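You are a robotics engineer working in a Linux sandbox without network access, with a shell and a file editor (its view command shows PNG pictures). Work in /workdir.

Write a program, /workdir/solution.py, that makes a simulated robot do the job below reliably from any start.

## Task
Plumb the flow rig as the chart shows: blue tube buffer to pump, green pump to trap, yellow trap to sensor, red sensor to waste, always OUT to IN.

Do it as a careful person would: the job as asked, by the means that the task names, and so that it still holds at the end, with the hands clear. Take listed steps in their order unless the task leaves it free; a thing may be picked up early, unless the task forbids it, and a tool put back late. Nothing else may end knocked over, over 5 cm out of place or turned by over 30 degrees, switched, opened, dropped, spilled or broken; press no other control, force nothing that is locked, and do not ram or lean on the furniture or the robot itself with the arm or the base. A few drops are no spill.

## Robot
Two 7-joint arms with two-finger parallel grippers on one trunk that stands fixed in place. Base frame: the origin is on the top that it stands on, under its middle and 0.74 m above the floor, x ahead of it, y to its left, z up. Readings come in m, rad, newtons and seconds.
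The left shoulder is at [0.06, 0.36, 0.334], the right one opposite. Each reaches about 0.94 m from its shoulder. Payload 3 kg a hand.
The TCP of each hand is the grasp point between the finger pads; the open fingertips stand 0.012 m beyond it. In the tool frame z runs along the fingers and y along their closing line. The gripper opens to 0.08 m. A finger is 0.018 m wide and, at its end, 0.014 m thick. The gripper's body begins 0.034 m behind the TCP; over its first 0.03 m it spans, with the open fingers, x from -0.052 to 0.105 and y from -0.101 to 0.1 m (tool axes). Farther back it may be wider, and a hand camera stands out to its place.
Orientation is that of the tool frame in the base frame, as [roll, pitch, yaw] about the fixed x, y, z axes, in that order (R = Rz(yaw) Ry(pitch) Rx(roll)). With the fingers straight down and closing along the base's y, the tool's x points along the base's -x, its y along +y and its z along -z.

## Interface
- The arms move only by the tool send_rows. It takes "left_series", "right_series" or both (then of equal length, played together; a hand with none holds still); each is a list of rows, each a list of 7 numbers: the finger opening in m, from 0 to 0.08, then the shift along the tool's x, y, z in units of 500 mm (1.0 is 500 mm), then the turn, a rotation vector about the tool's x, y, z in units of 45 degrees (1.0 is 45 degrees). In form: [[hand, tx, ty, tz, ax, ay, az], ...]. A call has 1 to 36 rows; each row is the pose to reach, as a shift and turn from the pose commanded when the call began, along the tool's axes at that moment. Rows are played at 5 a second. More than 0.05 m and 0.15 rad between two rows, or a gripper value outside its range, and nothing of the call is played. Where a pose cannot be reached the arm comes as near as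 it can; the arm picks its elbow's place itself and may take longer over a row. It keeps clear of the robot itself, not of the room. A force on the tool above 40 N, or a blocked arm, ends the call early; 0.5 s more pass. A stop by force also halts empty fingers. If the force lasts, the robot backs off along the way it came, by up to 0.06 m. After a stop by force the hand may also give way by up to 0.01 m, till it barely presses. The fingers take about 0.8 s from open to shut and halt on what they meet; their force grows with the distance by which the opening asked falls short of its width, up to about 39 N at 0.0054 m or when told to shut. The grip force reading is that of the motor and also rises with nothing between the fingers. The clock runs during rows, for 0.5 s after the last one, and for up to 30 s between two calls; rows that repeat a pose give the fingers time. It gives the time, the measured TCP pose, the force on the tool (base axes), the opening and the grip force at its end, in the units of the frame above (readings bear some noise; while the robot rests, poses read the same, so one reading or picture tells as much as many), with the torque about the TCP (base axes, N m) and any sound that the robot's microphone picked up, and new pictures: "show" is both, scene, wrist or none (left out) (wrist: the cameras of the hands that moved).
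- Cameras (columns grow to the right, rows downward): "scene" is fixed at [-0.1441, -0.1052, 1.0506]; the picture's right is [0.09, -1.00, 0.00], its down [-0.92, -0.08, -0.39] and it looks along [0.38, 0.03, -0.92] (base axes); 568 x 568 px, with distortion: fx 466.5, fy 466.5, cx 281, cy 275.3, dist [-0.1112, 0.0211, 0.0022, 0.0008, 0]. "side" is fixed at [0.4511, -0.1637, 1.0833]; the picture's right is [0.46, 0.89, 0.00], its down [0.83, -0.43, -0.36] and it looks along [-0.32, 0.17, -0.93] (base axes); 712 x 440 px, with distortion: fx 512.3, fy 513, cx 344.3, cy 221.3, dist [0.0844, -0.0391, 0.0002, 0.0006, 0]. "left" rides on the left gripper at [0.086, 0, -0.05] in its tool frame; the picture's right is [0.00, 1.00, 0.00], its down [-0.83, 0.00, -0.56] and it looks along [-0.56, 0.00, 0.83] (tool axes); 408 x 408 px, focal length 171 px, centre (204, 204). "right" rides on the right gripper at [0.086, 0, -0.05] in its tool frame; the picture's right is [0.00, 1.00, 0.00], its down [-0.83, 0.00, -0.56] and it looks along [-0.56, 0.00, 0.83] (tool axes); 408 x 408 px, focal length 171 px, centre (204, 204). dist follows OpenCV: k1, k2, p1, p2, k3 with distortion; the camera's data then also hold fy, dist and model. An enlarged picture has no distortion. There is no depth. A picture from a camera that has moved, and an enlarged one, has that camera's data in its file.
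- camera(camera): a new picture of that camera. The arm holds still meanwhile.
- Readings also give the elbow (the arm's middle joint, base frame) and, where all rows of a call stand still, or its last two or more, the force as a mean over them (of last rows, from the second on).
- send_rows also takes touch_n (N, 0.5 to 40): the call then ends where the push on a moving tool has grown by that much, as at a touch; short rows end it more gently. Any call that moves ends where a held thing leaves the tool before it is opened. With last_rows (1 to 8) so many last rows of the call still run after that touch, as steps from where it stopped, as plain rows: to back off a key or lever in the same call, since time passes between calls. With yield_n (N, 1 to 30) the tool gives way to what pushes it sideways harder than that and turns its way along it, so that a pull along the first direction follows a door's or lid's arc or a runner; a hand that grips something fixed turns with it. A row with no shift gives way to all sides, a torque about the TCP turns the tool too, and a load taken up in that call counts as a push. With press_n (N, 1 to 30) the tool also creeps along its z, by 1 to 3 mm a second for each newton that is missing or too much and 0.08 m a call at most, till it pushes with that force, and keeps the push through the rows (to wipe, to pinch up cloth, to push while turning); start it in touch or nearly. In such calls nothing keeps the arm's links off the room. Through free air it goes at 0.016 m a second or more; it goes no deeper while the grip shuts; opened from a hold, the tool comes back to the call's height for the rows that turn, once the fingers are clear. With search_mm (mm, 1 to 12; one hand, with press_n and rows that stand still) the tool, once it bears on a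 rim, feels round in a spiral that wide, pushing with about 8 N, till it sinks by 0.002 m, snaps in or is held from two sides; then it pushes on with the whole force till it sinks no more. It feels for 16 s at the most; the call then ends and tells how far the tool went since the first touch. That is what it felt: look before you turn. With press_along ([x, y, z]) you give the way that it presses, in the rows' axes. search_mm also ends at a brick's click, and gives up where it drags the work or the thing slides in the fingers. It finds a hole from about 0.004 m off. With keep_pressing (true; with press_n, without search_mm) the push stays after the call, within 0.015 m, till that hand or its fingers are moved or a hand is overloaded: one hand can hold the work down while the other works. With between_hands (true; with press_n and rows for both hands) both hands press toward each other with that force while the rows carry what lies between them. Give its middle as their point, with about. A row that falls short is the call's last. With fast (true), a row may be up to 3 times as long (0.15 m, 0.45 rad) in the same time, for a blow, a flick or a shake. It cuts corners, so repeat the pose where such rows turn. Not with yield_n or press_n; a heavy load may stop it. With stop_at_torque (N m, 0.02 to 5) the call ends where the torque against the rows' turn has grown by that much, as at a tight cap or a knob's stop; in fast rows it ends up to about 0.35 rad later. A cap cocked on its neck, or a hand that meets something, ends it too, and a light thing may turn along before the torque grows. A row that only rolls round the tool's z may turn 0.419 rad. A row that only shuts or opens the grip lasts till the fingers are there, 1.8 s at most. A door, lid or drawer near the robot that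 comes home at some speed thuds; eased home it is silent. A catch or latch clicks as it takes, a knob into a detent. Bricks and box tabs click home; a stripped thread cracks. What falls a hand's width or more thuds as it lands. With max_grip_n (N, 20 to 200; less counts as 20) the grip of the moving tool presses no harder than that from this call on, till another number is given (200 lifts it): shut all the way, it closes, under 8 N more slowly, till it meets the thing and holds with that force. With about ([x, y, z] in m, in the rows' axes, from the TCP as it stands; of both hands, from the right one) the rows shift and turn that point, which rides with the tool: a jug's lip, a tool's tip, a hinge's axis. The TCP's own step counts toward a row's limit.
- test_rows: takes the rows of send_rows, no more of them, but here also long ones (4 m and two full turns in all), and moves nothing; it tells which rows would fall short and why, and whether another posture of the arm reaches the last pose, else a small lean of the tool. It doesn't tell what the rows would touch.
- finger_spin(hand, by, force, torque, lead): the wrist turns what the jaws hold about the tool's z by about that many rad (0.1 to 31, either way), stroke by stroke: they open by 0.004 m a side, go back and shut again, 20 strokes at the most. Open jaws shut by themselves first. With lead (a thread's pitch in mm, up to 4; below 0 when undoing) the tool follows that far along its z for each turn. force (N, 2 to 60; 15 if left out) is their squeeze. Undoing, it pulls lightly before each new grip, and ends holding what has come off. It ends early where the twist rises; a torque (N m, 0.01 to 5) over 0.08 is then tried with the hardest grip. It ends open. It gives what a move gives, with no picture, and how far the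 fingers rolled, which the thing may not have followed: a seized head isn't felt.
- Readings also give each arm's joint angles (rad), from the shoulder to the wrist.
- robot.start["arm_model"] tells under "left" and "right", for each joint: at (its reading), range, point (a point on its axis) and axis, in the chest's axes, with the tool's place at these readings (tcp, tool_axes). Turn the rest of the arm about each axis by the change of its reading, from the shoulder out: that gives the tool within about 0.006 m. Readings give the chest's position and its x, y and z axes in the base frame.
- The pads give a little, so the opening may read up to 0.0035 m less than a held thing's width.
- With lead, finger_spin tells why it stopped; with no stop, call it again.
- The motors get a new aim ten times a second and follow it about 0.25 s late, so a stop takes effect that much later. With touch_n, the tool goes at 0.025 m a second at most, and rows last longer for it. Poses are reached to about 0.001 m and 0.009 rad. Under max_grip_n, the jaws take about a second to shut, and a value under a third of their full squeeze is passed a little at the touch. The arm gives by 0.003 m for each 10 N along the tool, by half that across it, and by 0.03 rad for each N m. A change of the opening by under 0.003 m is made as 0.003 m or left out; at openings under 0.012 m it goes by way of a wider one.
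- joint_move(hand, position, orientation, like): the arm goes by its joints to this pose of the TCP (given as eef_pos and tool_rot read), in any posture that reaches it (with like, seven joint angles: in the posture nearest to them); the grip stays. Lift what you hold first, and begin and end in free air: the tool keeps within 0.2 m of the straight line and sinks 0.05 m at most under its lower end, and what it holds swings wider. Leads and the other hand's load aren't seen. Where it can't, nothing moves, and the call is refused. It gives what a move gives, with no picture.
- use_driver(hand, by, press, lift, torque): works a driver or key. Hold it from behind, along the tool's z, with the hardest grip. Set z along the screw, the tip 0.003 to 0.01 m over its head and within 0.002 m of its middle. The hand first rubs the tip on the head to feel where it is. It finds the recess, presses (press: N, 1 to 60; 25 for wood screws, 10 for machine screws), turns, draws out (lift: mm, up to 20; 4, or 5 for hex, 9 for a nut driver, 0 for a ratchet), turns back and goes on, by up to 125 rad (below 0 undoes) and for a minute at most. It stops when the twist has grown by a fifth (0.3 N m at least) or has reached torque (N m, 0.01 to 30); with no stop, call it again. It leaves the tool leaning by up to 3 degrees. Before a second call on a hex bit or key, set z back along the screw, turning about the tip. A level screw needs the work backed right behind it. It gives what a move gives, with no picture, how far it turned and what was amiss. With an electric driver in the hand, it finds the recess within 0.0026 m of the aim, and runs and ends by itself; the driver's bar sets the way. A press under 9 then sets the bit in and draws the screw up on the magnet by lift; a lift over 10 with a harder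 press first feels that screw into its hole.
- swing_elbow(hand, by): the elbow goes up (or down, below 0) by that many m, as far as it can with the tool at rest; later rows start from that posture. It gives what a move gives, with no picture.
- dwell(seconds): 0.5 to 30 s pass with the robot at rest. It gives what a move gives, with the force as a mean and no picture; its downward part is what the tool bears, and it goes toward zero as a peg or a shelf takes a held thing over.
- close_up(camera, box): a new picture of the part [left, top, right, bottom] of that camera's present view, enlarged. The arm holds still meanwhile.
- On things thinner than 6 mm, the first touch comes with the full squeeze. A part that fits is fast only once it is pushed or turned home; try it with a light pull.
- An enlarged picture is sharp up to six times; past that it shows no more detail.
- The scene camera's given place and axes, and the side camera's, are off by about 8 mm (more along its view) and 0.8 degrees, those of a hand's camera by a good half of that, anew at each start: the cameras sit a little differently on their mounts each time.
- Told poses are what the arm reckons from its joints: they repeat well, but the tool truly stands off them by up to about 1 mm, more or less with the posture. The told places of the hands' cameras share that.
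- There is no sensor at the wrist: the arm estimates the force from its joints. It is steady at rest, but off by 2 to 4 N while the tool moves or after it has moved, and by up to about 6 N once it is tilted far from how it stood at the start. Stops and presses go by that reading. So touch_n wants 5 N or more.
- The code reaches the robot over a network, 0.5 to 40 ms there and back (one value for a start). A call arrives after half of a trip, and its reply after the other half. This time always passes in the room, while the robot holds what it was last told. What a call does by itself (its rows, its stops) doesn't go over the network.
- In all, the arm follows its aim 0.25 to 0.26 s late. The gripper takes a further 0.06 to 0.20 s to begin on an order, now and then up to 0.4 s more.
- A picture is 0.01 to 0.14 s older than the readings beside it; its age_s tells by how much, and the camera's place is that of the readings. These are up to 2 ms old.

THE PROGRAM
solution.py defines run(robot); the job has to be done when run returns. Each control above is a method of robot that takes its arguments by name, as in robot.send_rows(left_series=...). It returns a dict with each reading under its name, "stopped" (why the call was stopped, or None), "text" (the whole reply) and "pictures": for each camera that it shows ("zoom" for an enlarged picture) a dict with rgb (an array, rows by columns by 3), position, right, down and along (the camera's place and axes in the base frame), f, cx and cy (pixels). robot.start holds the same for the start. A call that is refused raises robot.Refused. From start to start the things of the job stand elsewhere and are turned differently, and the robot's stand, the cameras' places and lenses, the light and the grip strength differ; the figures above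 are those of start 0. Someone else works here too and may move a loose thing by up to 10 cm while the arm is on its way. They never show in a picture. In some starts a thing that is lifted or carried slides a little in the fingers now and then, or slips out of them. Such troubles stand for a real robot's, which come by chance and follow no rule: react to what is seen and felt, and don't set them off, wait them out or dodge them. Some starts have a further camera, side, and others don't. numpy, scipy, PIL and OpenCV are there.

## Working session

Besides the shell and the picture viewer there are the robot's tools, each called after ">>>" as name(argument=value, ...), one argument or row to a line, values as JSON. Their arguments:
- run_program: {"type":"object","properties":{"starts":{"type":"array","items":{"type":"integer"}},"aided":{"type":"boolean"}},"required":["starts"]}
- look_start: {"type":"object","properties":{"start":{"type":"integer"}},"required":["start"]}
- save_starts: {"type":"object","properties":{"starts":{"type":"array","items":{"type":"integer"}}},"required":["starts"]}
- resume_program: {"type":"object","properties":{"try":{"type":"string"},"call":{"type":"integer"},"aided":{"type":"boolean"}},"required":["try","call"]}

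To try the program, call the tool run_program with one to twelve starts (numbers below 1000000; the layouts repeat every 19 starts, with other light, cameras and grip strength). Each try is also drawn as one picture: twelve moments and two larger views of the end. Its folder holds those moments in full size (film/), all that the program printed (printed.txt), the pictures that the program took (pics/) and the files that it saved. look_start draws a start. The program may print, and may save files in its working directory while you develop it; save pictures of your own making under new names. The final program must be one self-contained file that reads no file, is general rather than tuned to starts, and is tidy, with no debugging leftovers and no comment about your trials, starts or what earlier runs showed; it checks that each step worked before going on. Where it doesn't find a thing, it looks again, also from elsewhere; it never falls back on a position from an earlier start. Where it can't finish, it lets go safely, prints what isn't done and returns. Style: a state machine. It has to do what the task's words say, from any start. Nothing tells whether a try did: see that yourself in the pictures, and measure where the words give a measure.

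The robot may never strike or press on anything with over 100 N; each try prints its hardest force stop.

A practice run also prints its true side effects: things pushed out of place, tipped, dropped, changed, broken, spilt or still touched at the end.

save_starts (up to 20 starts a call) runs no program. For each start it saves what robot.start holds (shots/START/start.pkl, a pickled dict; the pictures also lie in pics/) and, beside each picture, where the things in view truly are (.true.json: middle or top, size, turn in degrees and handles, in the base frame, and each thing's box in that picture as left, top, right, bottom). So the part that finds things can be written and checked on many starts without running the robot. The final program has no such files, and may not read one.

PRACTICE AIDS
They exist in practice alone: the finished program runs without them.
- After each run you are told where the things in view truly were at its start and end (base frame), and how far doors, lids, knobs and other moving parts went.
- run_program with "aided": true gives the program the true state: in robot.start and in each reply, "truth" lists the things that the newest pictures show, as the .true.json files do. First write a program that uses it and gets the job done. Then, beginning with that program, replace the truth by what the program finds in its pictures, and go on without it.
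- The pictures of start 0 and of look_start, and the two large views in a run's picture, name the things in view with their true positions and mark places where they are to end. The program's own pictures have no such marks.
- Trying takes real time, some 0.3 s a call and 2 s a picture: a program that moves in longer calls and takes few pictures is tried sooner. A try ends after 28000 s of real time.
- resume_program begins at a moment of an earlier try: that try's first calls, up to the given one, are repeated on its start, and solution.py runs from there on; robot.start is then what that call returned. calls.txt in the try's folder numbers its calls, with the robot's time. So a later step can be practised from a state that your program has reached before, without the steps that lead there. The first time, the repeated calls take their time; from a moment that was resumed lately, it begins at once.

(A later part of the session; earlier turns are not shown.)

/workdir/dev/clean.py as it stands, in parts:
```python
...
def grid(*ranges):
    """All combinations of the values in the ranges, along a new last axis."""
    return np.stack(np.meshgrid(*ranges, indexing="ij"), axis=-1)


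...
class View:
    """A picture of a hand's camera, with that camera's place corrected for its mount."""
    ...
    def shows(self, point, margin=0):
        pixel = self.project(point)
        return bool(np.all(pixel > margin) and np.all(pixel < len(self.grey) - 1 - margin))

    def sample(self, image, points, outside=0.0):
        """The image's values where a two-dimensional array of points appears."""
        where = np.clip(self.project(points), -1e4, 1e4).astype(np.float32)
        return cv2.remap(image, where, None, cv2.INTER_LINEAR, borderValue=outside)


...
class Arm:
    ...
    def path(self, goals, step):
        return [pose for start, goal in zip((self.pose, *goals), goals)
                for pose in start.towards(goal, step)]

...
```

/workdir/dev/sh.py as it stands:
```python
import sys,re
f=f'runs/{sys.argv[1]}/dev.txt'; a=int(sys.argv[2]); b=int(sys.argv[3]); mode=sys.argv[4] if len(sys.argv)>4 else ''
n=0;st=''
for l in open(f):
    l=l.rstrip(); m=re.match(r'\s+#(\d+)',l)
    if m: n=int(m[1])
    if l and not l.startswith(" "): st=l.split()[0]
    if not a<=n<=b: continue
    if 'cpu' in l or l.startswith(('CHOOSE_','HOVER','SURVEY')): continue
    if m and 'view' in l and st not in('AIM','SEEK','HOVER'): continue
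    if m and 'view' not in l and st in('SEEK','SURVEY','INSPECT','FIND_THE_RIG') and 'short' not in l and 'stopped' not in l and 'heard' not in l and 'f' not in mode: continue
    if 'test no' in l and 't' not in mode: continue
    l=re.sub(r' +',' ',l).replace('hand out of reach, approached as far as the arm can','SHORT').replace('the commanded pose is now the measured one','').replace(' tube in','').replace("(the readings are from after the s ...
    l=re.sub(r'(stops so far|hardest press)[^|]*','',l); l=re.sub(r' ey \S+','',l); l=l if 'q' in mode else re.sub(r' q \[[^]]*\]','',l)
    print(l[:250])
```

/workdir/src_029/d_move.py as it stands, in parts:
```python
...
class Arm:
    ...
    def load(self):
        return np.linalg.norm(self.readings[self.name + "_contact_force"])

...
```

View /workdir/v/a.png

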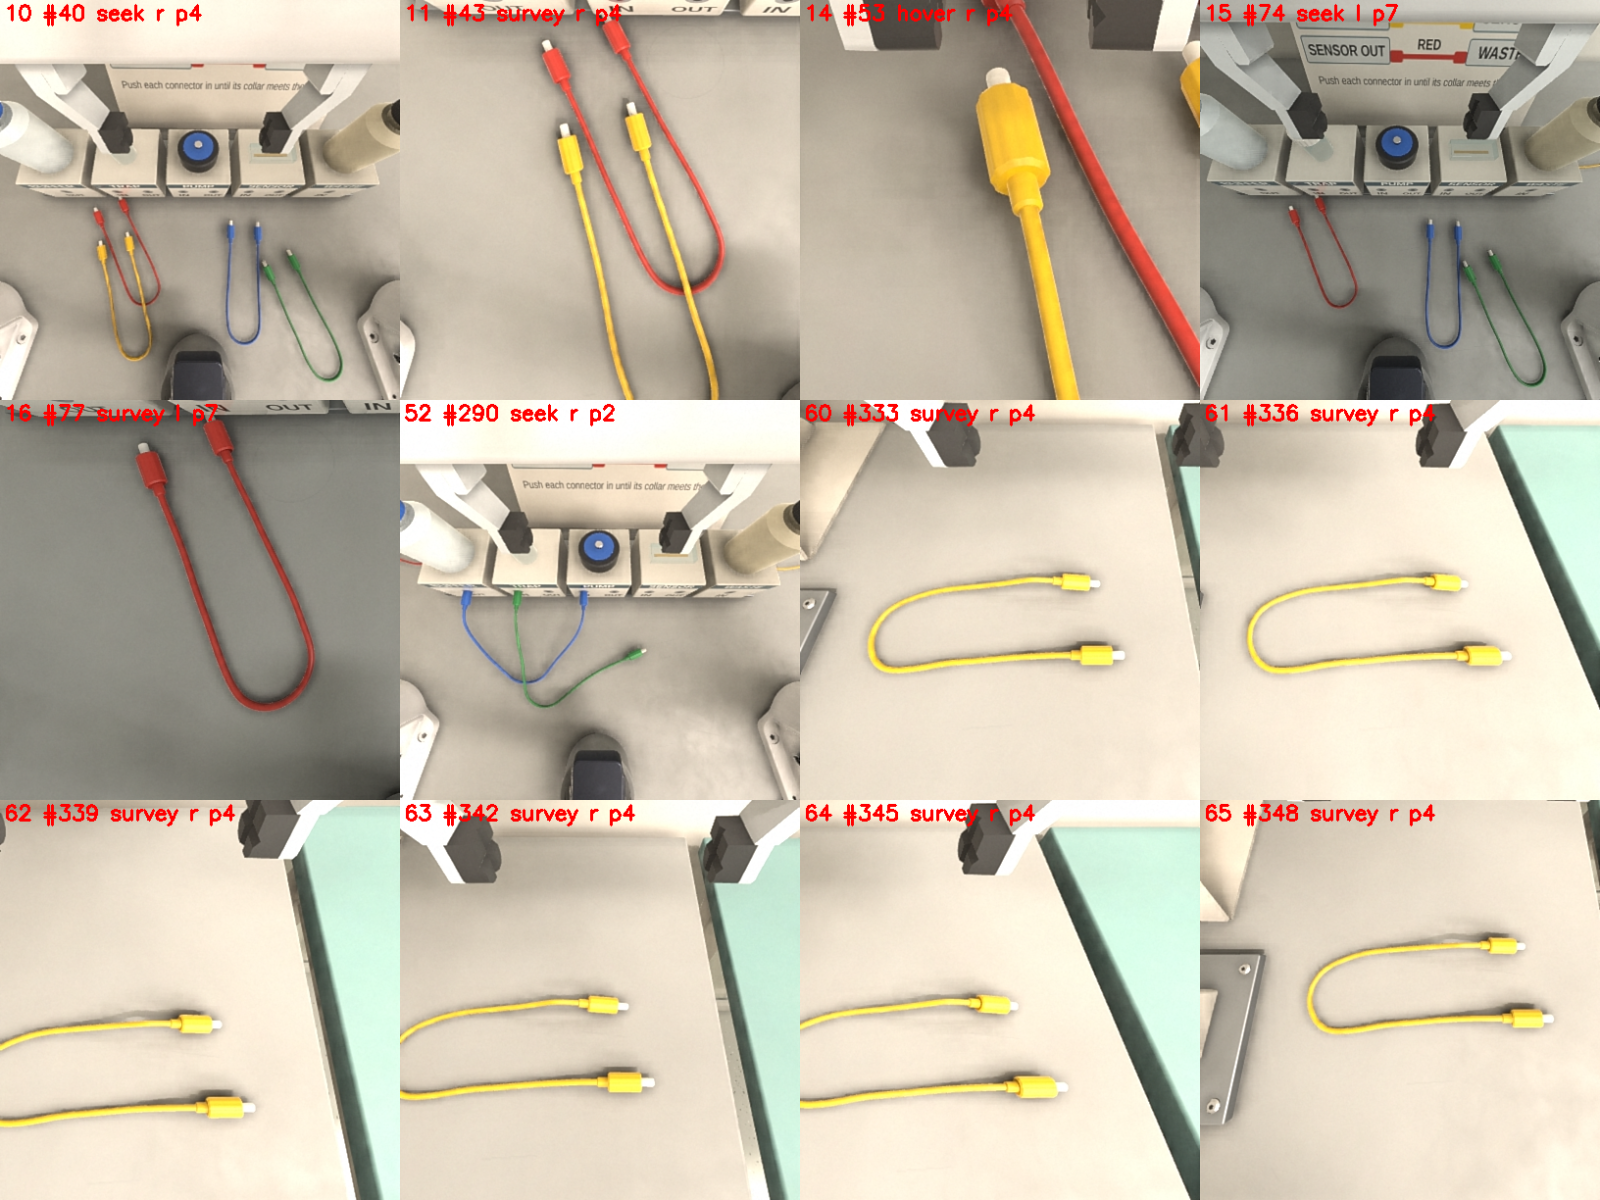

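```bash
cd /workdir && cat > dev/col.py <<'E'
import sys,pickle,glob,cv2,numpy as np
sys.path.insert(0,'dev')
from clean import *
np.set_printoptions(precision=2,suppress=True,linewidth=200)
out=[]
for f in sorted(glob.glob('runs/0[234]*/log.pkl')):
    try: L=pickle.load(open(f,'rb'))['views']
    except Exception: continue
    for i,v in enumerate(L):
        if v['state'] not in('survey','inspect','hover') or not v['truth'] or (v['state']=='survey' and i%3): continue
        rgb=cv2.imdecode(v['png'],1)[...,::-1]
        V=View(dict(v,rgb=rgb),v['axes'],v['mount'],v['white'])
        for t in v['truth']:
            if 'connector' not in t['name']: continue
            c=np.array(t['centre'])
            if not V.shows(c,12) or (c-V.origin)@V.axes[2]<0.03: continue
            pts=c+grid([-.002,0,.002],[-.002,0,.002],[0.002])[:,:,0]
            raw=np.median(V.sample(rgb.astype(np.float32),pts).reshape(-1,3),axis=0)
            col=t['name'].split()[0]
            out.append((f.split('/')[1],i,col,raw,v['white'],float(np.median(V.sample(V.paints[col],pts))),c,np.median(rgb.reshape(-1,3),axis=0)))
pickle.dump(out,open('dev/col.pkl','wb')); print(len(out))
E
time python3 dev/col.py; python3 - <<'E'
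import pickle,numpy as np,colorsys,collections
np.set_printoptions(precision=2,suppress=True,linewidth=200)
O=pickle.load(open('/workdir/dev/col.pkl','rb'))
def hs(raw,w):
    h,s,v=colorsys.rgb_to_hsv(*(raw/w/255+0.01)); return h*360,s,v
for col in ('blue','green','yellow','red'):
    G=collections.defaultdict(list)
    for r,i,c,raw,w,p,cen,bg in O:
        if c==col: G[(r,tuple(np.round(w,2)),abs(cen[1])>0.33)].append((*hs(raw,w),p,*raw,*bg))
    rows=[]
    for k,a in G.items():
        a=np.array(a); 
        if col=='red': a[:,0]=(a[:,0]+180)%360-180
        if len(a)>=2: rows.append((k,np.median(a,axis=0),len(a)))
    M=np.array([r[1] for r in rows])
    print(col,'hue',np.percentile(M[:,0],[0,2,50,98,100]),'sat',np.percentile(M[:,1],[0,2,50,98,100]),'val',np.percentile(M[:,2],[0,2,50,98,100]))
    for r in sorted(rows,key=lambda r:r[1][3])[:6]: print('   ',r[0][0],np.array(r[0][1]),r[0][2],r[1],r[2])
E
```

```text
8359
blue hue [219.67 219.81 220.61 221.47 221.66] sat [0.6  0.6  0.66 0.68 0.68] val [0.53 0.56 0.67 0.85 0.88]
    021_start24 [1.07 1.01 0.92] False [221.02   0.63   0.85   1.    84.03 123.59 196.75 202.   190.   172.  ] 13
    021_start25 [1.01 1.03 0.96] False [220.61   0.65   0.66   1.    59.43  94.94 159.35 142.   144.   137.  ] 13
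    021_start25 [1.02 1.03 0.95] False [219.75   0.68   0.74   1.    60.58 104.62 177.04 147.   150.   138.  ] 9
    021_start26 [0.99 1.03 0.98] False [220.46   0.65   0.7    1.    58.64  99.27 171.42 138.   143.   138.  ] 7
    021_start26 [1.03 1.02 0.96] False [220.2    0.68   0.65   1.    52.13  89.34 157.33 136.5  136.   127.  ] 10
    021_start27 [1.   1.02 0.98] False [220.76   0.66   0.62   1.    51.29  86.4  152.15 126.   127.   123.5 ] 52
green hue [132.32 133.52 134.5  135.92 146.01] sat [0.02 0.46 0.52 0.55 0.56] val [0.39 0.43 0.5  0.64 0.67]
    031_start53 [1.02 1.02 0.96] False [146.01   0.02   0.52   0.   129.16 131.29 119.94 127.   126.   119.  ] 112
    021_start24 [1.07 1.01 0.92] False [133.5    0.49   0.67   1.    89.88 170.43  94.28 192.   183.   164.  ] 19
    021_start25 [1.01 1.03 0.96] False [133.82   0.51   0.49   1.    57.67 126.27  70.49 139.5  141.5  134.  ] 10
    021_start25 [1.02 1.03 0.95] False [134.99   0.51   0.56   1.    65.84 145.09  78.16 142.   144.5  133.  ] 16
    021_start26 [1.03 1.02 0.96] False [134.33   0.54   0.48   1.    54.72 122.43  67.   136.5  136.   127.  ] 16
    021_start26 [0.99 1.03 0.98] False [136.2    0.56   0.51   1.    53.12 130.24  72.   136.   141.5  136.5 ] 2
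yellow hue [44.56 44.72 45.42 52.01 66.7 ] sat [0.48 0.54 0.76 0.79 0.79] val [0.62 0.65 0.81 0.98 1.02]
    042_start24 [1.07 1.01 0.92] True [ 66.7    0.5    1.     0.02 254.81 254.54 113.72 241.   230.   210.  ] 72
    037_start2 [1.05 1.   0.95] True [ 51.65   0.48   0.96   0.7  254.34 222.64 118.64 193.   188.   178.  ] 3
    042_start4 [1.03 1.02 0.95] True [ 51.93   0.53   0.97   0.8  253.77 233.14 108.73 193.   193.   181.  ] 3
    038_start4 [1.03 1.02 0.95] True [ 48.42   0.54   0.94   0.83 243.58 217.9  101.02 188.5  187.   174.5 ] 4
    038_start15 [0.99 1.03 0.99] True [ 51.21   0.55   1.01   0.83 250.34 238.92 109.99 182.   189.5  183.  ] 4
    037_start5 [1.08 1.   0.92] True [ 48.06   0.56   0.89   0.92 242.55 199.73  87.76 166.5  155.   142.5 ] 4
red hue [ 1.46  2.12  3.29  3.83 15.8 ] sat [0.34 0.59 0.66 0.69 0.69] val [0.5  0.53 0.64 0.85 0.87]
    042_start22 [1.02 1.02 0.96] True [ 15.8    0.34   0.63   0.5  160.08 106.79  96.21 114.   115.   109.  ] 2
    028_start53 [1.08 1.   0.92] False [ 10.09   0.67   0.57   0.59 152.64  60.4   40.52 141.   130.5  120.5 ] 38
    042_start68 [1.08 1.01 0.91] True [  1.85   0.57   0.86   0.97 232.26  97.12  84.35 180.   171.   157.5 ] 4
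    021_start28 [0.94 1.02 1.04] False [  2.07   0.59   0.56   1.   132.22  66.38  55.8  106.   114.   114.  ] 40
    021_start24 [1.07 1.01 0.92] False [  3.49   0.66   0.85   1.   230.31  79.52  61.72 204.   190.   173.  ] 9
    021_start25 [1.01 1.03 0.96] False [  2.94   0.65   0.62   1.   155.56  61.61  52.63 134.   136.   127.  ] 16
real	1m17.914s
user	1m15.110s
sys	0m2.016s
```

```bash
cd /workdir && python3 dev/sh.py 042_start4 392 412 f | cut -c1-230; python3 dev/sum.py 042_start4 400 | cut -c1-230; python3 dev/sh.py 042_start6 84 104 f | cut -c1-260;  python3 dev/sh.py 042_start6 152 166 f | cut -c1-260; python3 dev/sh.py 042_start16 128 140 f | cut -c1-230
```

```text
 #392 575.1 l p [0.4158 0.4991 0.0611] [93.2 7.5 0.2] F [-0.5, 0.7, 1.1] w 0.0211
 #393 view 69
 fit red [ 0. -1. 0.4] 1.2 0.83
TAKE red WASTE IN left
 #394 577.5 l T p [0.4171 0.5028 0.0217] [93.3 7. 0.1] F [-1.0, 0.9, 0.3] w 0.0211
 #395 578.7 l p [0.4171 0.5028 0.0217] [93.2 7. 0.1] F [-0.9, 1.0, 0.3] w 0.0117
 #396 580.0 l p [0.4166 0.4999 0.0478] [93.3 7. 0.1] F [-0.9, 0.8, 0.1] w 0.0117
FETCH red WASTE IN left
 #398 584.4 l p [0.4184 0.4914 0.4395] [89.8 0. -0.4] F [-0.1, 1.0, 0.1] w 0.0114
 #399 587.1 join l p [0.33 0.4301 0.4402] [ 0.3 -19.9 -0.1] F [-1.1, 0.3, -0.9] w 0.0114
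 #400 589.3 join l p [0.3101 0.2796 0.4396] [ -0.2 -19.9 -0. ] F [-0.3, 1.4, -0.9] w 0.0114
 #401 591.0 join l p [0.3102 0.1397 0.4401] [ -0. -20.1 0. ] F [0.4, 0.6, 1.4] w 0.0114
 #402 592.5 join l p [ 0.3004 -0.0004 0.4403] [ -0.2 -20.3 -0. ] F [0.1, 0.9, 0.6] w 0.0114
 #403 594.2 join l p [ 0.2521 -0.1948 0.4404] [ 0.1 -0.8 0.5] F [-0.3, 2.3, -0.4] w 0.0 heard: thud, thud | stopped (left hand): the held thing left the tool; 
 SETBACK stopped (left hand): the held thing left the tool; 
RECOVER red WASTE IN left
 #404 595.5 l p [ 0.2521 -0.1946 0.4402] [ 0.1 -0.8 0.6] F [-0.5, 2.1, -0.7] w 0.025
 #405 596.9 l p [ 0.2673 -0.1944 0.4654] [ 0.2 -0.8 0.6] F [-1.0, 0.1, 0.1] w 0.025
SEEK red WASTE IN left
 #407 599.4 l p [ 0.2602 -0.0002 0.2398] [ 0.1 -20. 0. ] F [-0.3, 1.4, 0.7] w 0.0801
 #408 view 70
 target [ 0.2001 -0.1918 0.0065]
 #410 601.5 l p [ 0.2589 -0.1198 0.1805] [ 0. -20. 0.] F [0.2, 0.5, 0.3] w 0.0801
 <thud, thud@403> !stopped (left hand): the held th [RECOVER]
#408 r:WASTI l v71 c(239,-170,6 h71 p0 q93) c(160,-213,6 h145 p0 q87) G(y-65 t30 s-7 $7.0) w12.2 L(138,-217,17 y-104 t30)->140,-210
#440 r:WASTI l v76 c(207,-218,7 h37 p-3 q91) c(142,-205,8 h93 p6 q90) G(y53 t-28 s-7 $4.3) w12.0 L(182,-119,19 y0 t-24)->190,-120
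#468 r:WASTI l v81 c(194,-112,7 h10 p3 q94) c(183,-156,8 h-46 p8 q90) G(y0 t26 s-11 $1.3 plug) w11.7 aim85 L(222,-211,24 y0 t2)->230,-210
#500 r:WASTI l v87 c(232,-211,6 h8 p0 q93) c(212,-270,8 h-56 p8 q88) G(y8 t26 s-7 $2.2 plug) w12.0 aim91 P <snap@542>
#548 r:SENSO l v93 c(227,-293,7 h-72 p-3 q87) G(y-15 t-15 s-57 $8.0 side6,-8) w0.0
#584 r:SENSO l v98 c(226,-290,7 h-75 p-4 q89) G(y3 t-28 s-173 $7.9) w2.6 L(155,-115,28 y75 t-38)->196,-170
#629 r:SENSO l v103 c(162,-246,7 h-124 p-4 q92) G(y-114 t13 s-7 $3.9 plug) w11.7 aim107 P <snap@653> [INSPECT] [FINISH]
 #86 107.1 l p [0.2175 0.0792 0.0542] [-23.6 13. 0. ] F [0.8, 0.9, -1.1] w 0.0338
 #87 view 19
 fit red [ 0.3 -0.6 -0. ] 0.2 0.84
TAKE red WASTE IN left
 #88 109.9 l T p [0.2262 0.076 0.0141] [-23.6 12.9 0. ] F [-2.3, 1.4, 0.3] w 0.0338 | stopped in row 10 (left hand): the force on the tool passed its limit at 40 N ; 
 #89 111.2 l p [0.2262 0.0761 0.014 ] [-23.6 12.9 0. ] F [-2.3, 1.4, 0.3] w 0.0118 
 #90 112.6 l p [0.2211 0.0784 0.0371] [-23.6 12.9 0. ] F [-0.4, 0.3, -2.3] w 0.0116 
STOW red WASTE IN left
 #94 113.6 l p [0.221 0.0782 0.0617] [-23.6 12.9 0. ] F [-0.7, -0.5, -2.2] w 0.0116 left SHORT: row 2 (row 2: the arm would meet the robot's body; short by 0.015 m and 0.0 rad) | 
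 #95 115.3 join l p [0.2509 0.0927 0.0495] [-20.5 10.6 0.9] F [-8.8, -3.0, -2.3] w 0.0118 | stopped (left hand): the force on the tool passed its limit at 48 N ; 
 SETBACK stopped (left hand): the force on the tool passed its limit at 48 N ; 
RECOVER red WASTE IN left
 #96 116.0 l T p [0.2511 0.0925 0.0496] [-20.5 10.7 0.9] F [-3.8, 0.0, -2.7] w 0.0118 | stopped in row 1 (left hand): the force on the tool passed its limit at 40 N ; 
 #97 117.1 l p [0.2511 0.0924 0.0498] [-20.7 10.7 1. ] F [-1.6, 0.0, -1.2] w 0.0247 
 #98 119.3 l p [0.2508 0.0925 0.0795] [-20.7 10.7 1. ] F [0.1, 0.9, -3.2] w 0.0247 
SEEK red WASTE IN left
 #100 123.0 l p [ 0.2505 -0.019 0.2907] [-0.3 -0. -0.1] F [-0.5, 0.6, -0.8] w 0.08 
 #102 124.6 l p [ 0.2598 -0.0005 0.2404] [ 0.3 -20.2 -0.3] F [0.5, 0.1, 0.6] w 0.08 
 #103 view 20
 target [0.2295 0.066 0.0065]
 #153 198.8 r p [ 0.1547 -0.0773 0.0533] [-8.8 22.1 -0.2] F [-0.3, 0.5, -2.3] w 0.0248 
 #154 view 29
 fit blue [-0.9 -0. -0. ] -0.4 0.87
TAKE blue BUFFER OUT right
 #155 201.6 r T p [ 0.17 -0.0793 0.0149] [-8.9 21.8 0. ] F [-0.9, 0.0, -1.1] w 0.0248 | stopped in row 10 (right hand): the force on the tool changed by as much as was asked; the commanded pose now lies on the row's line, as far along as the tool got
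 #156 202.9 r p [ 0.1699 -0.0793 0.0149] [-8.9 21.8 0. ] F [-0.8, -0.2, -1.0] w 0.0118 
 #157 204.3 r p [ 0.1611 -0.0776 0.0387] [-8.9 21.8 0. ] F [-1.8, 0.2, -1.5] w 0.0118 
CARRY blue BUFFER OUT right
 #159 206.1 r p [0.2068 0.0232 0.0761] [-1.1 10.3 -0.3] F [-0.3, -0.3, -0.7] w 0.0 | stopped in row 8 (right hand): the held thing left the tool; 
 SETBACK stopped in row 8 (right hand): the held thing left the tool; 
RECOVER blue BUFFER OUT right
 #160 207.5 r p [0.2069 0.0232 0.0763] [-1.2 10.3 -0.2] F [0.1, -0.4, -1.4] w 0.025 
 #161 208.8 r p [0.2221 0.0231 0.1009] [-1.2 10.3 -0.2] F [-0.8, -1.3, -1.4] w 0.025 
SEEK blue BUFFER OUT right
 #163 211.1 r p [0.2497 0.0204 0.2903] [ 0.2 -0.1 0. ] F [-0.3, -0.7, 0.2] w 0.0798 
 #164 213.3 join r p [0.25 0.0197 0.2902] [ 0. -0.2 0.1] F [-1.1, -0.8, 1.0] w 0.0798 
 #166 214.8 r p [0.2608 0.0003 0.2398] [ 0.1 -19.6 0. ] F [-0.2, -1.5, 0.0] w 0.0798 
 #128 111.3 l p [0.2272 0.1244 0.0544] [13.1 18.3 0. ] F [0.2, 0.1, 0.6] w 0.0279
 #129 view 19
 fit red [-0.5 -0.9 -0. ] -0.4 0.87
TAKE red WASTE IN left
 #130 114.0 l T p [0.2375 0.1264 0.0151] [13.6 18. -0.2] F [-0.7, 0.5, 1.2] w 0.0279
 #131 115.3 l p [0.2375 0.1264 0.0151] [13.6 18. -0.2] F [-0.8, 0.2, 1.3] w 0.0115
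 #132 116.6 l p [0.2293 0.1251 0.0399] [13.6 18. -0.2] F [-1.8, -0.1, 0.7] w 0.0115
STOW red WASTE IN left
 #134 118.2 l p [0.2433 0.1164 0.168 ] [ 8.8 10.5 0.5] F [-0.5, -0.5, 0.1] w 0.0 stopped in row 6 (left hand): the held thing left the tool; 
 SETBACK stopped in row 6 (left hand): the held thing left the tool; 
RECOVER red WASTE IN left
 #135 119.4 l p [0.2433 0.1164 0.1677] [ 8.8 10.5 0.5] F [-0.1, -0.2, 0.0] w 0.0251
 #136 120.7 l p [0.2582 0.1174 0.1931] [ 8.8 10.5 0.5] F [-0.9, 0.2, 1.2] w 0.0251
SEEK red WASTE IN left
 #138 122.7 l p [ 0.2497 -0.0205 0.2901] [ 0.2 -0. 0. ] F [-0.8, -0.3, 1.4] w 0.08
 #139 125.2 join l p [ 0.2503 -0.0196 0.2902] [0.1 0.1 0. ] F [-1.0, -1.0, 0.5] w 0.08
```

```bash
cd /workdir && wc -l src/*.py && cat src/a_model.py
```

```text
  210 src/a_model.py
  383 src/b_see.py
  251 src/c_plan.py
  183 src/d_move.py
  855 src/e_job.py
 1882 total
"""Plumb the flow rig: join each module's OUT to the next one's IN with the tube of its colour.

The program is a state machine (class Plumber). Each hand's camera is first calibrated on the
rig's ports. The last two tubes are then stowed in the sidings, the free table to either side of
the rig, so that they won't lie under the loops of the first two. Then, tube by tube, each
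connector is looked for, measured from three sides, gripped by its collar (after being laid out
afresh if it lies badly), carried to its port and pressed in until it snaps.
Lengths are in metres and angles in degrees, in the base frame unless a comment says otherwise.
"""
import contextlib
import itertools
from dataclasses import dataclass, field, replace

import cv2
import numpy as np
from scipy.optimize import least_squares
from scipy.spatial.transform import Rotation

# The job: the colour of each tube, the module whose OUT it leaves and the one whose IN it enters.
JOB = (("blue", "BUFFER", "PUMP"), ("green", "PUMP", "TRAP"),
       ("yellow", "TRAP", "SENSOR"), ("red", "SENSOR", "WASTE"))

# The build of the rig. Its frame: x into the panel, y along it to the left, z up from the table.
MODULES = ("BUFFER", "TRAP", "PUMP", "SENSOR", "WASTE")
MODULE_PITCH, MODULE_WIDTH, MODULE_DEPTH, MODULE_HEIGHT = 0.112, 0.096, 0.095, 0.085
MODULE_TOPS = {"BUFFER": (0.031, 0.19), "TRAP": (0.0185, 0.14), "PUMP": (0.031, 0.11),
               "SENSOR": (0.036, 0.098), "WASTE": (0.031, 0.19)}  # radius and height
PORT_OFFSETS = {"IN": 0.026, "OUT": -0.026}  # a module's only port is in its middle
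PORT_HEIGHT, PORT_HOLE, PORT_RING = 0.047, 0.0034, 0.0082
BAND_HEIGHT = 0.0745
WALLS = np.array([0.355, 0.63])  # behind the rig and to its left

# A connector along its axis, from its middle: (rear, front, radius) of each part.
COLLAR, RELIEF, NOSE = (-0.013, 0.011, 0.0065), (-0.021, -0.013, 0.0035), (0.011, 0.021, 0.003)
TUBE_RADIUS, TUBE_LENGTH = 0.0023, 0.36

# Paints after white balance: hue, its tolerance, and the saturations of "none" and "all".
PAINTS = {"blue": (226, 14, 0.20, 0.48), "green": (132, 30, 0.12, 0.32),
          "yellow": (46, 18, 0.30, 0.58), "red": (0, 20, 0.26, 0.54)}

# The sidings: the middle of the left one, and the corner at which it begins.
SIDING_MIDDLE, SIDING_CORNER = (0.44, 0.46), (0.29, 0.31)

UP = np.array([0.0, 0.0, 1.0])
CIRCLE = np.array([[np.cos(turn), np.sin(turn)] for turn in np.radians(np.arange(0, 360, 12))])


def unit(vector):
    return vector / np.linalg.norm(vector, axis=-1, keepdims=True)


def wrap(angle):
    return (angle + 180.0) % 360.0 - 180.0


def grid(*ranges):
    """All combinations of the values in the ranges, along a new last axis."""
    return np.stack(np.meshgrid(*ranges, indexing="ij"), axis=-1)


def attitude(yaw=0.0, pitch=0.0, roll=0.0):
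    """The axes (as columns) of a thing that points along +x, turned left, nose up and rolled."""
    return Rotation.from_euler("ZYX", [yaw, -pitch, roll], degrees=True).as_matrix()


def tool_axes(yaw=0.0, tilt=0.0, roll=0.0):
    """Fingers down and the camera behind them; a positive tilt points the fingers forward."""
    return attitude(yaw, tilt, roll) @ np.diag([-1.0, 1.0, -1.0])


def in_siding(points):
    return (points[..., 0] > SIDING_CORNER[0]) & (np.abs(points[..., 1]) > SIDING_CORNER[1])


def heading_of(direction):
    return np.degrees(np.arctan2(direction[1], direction[0]))


def pitch_of(direction):
    return np.degrees(np.arcsin(np.clip(direction[2], -1.0, 1.0)))


@dataclass(frozen=True)
class Port:
    """A port of the rig and the colour that belongs in it."""
    colour: str
    module: str
    kind: str

    def __str__(self):
        return f"{self.colour} tube in {self.module} {self.kind}"

    @property
    def partner(self):
        """The port for the tube's other end."""
        return next(port for port in PORTS if port.colour == self.colour and port != self)


PORTS = [Port(colour, module, kind) for colour, source, sink in JOB
         for module, kind in ((source, "OUT"), (sink, "IN"))]


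@dataclass
class Pose:
    position: np.ndarray
    axes: np.ndarray

    def __matmul__(self, other):
        return Pose(self.place(other.position), self.axes @ other.axes)

    def place(self, points):
        return self.position + np.asarray(points) @ self.axes.T

    def inverse(self):
        return Pose(-self.position @ self.axes, self.axes.T)

    def shifted(self, shift):
        return Pose(self.position + shift, self.axes)

    def drawn_back(self, distance):
        return self.shifted(-distance * self.axes[:, 2])

    def at_height(self, z):
        return self.shifted((z - self.position[2]) * UP)

    def is_near(self, other, distance, turn):
        return (np.linalg.norm(self.position - other.position) < distance
                and np.abs(self.axes - other.axes).max() < np.radians(turn))

    def towards(self, goal, step, turn=0.12):
        """Poses on the straight way to the goal, at most step (m) and turn (rad) apart."""
        shift = goal.position - self.position
        twist = Rotation.from_matrix(self.axes.T @ goal.axes).as_rotvec()
        count = int(max(np.linalg.norm(shift) / step, np.linalg.norm(twist) / turn)) + 1
        return [Pose(self.position + part * shift,
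                     self.axes @ Rotation.from_rotvec(part * twist).as_matrix())
                for part in np.arange(1, count + 1) / count]


@dataclass
class Connector:
    centre: np.ndarray
    axis: np.ndarray  # from the tube to the nose
    quality: float = 1.0

    def at(self, along):
        return self.centre + np.multiply.outer(along, self.axis)

    def rims(self, rear, front, radius):
        """Points round the two ends of a cylinder on the connector's axis."""
        side = unit(np.cross(self.axis, UP + [1e-3, 0.0, 0.0]))
        ring = CIRCLE @ np.array([side, np.cross(self.axis, side)])
        return (self.at([rear, front])[:, None] + radius * ring).reshape(-1, 3)


class Rig:
    """Where the rig stands: the middle of its panel's foot, and its turn."""

    def __init__(self, x, y, z, yaw):
        self.pose = np.array([x, y, z, yaw])
        self.origin, self.yaw, self.axes = self.pose[:3], yaw, attitude(yaw)
        self.inward = self.axes[:, 0]

    def to_base(self, points):
        return self.origin + np.asarray(points) @ self.axes.T

    def to_rig(self, points):
        return (np.asarray(points) - self.origin) @ self.axes

    @staticmethod
    def module_y(module):
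        return MODULE_PITCH * ((len(MODULES) - 1) / 2 - MODULES.index(module))

    @classmethod
    def port_y(cls, port):
        paired = sum(other.module == port.module for other in PORTS) > 1
        return cls.module_y(port.module) + paired * PORT_OFFSETS[port.kind]

    def mouth(self, port):
        return self.to_base([0.0, self.port_y(port), PORT_HEIGHT])

    def outward(self, port):
        """The way along the panel from the port's partner to the port."""
        return np.sign(self.port_y(port) - self.port_y(port.partner)) * self.axes[:, 1]

    def seat(self, port):
        """A connector that is home in this port."""
        return Connector(self.mouth(port) - COLLAR[1] * self.inward, self.inward)

    def siding(self, side):
        """The middle of the siding on that side."""
        return np.array([SIDING_MIDDLE[0], self.origin[1] + side * SIDING_MIDDLE[1], 0.0])

    def clearance(self, points, plugged):
        """The least distance of the points from the rig, the plugged connectors and the walls."""
        half = self.module_y(MODULES[0]) + MODULE_PITCH / 2
        reach = (COLLAR[1] - RELIEF[0]) / 2
        # Upright blocks: middle x and y, half length and width, a radius round that, and height.
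        blocks = [(MODULE_DEPTH / 2, 0.0, MODULE_DEPTH / 2, half, 0.0, MODULE_HEIGHT)]
        blocks += [(0.046, self.module_y(module), 0.0, 0.0, radius, height)
                   for module, (radius, height) in MODULE_TOPS.items()]
        blocks += [(-reach, self.port_y(port), reach, COLLAR[2], 0.0, PORT_HEIGHT + COLLAR[2])
                   for port in plugged]
        blocks, local = np.array(blocks), self.to_rig(points)[:, None]
        beside = np.maximum(np.abs(local[..., :2] - blocks[:, :2]) - blocks[:, 2:4], 0.0)
        beside = np.maximum(np.linalg.norm(beside, axis=-1) - blocks[:, 4], 0.0)
        apart = np.hypot(beside, np.maximum(local[..., 2] - blocks[:, 5], 0.0))
        return float(min(apart.min(), (WALLS - local[..., :2]).min()))
```

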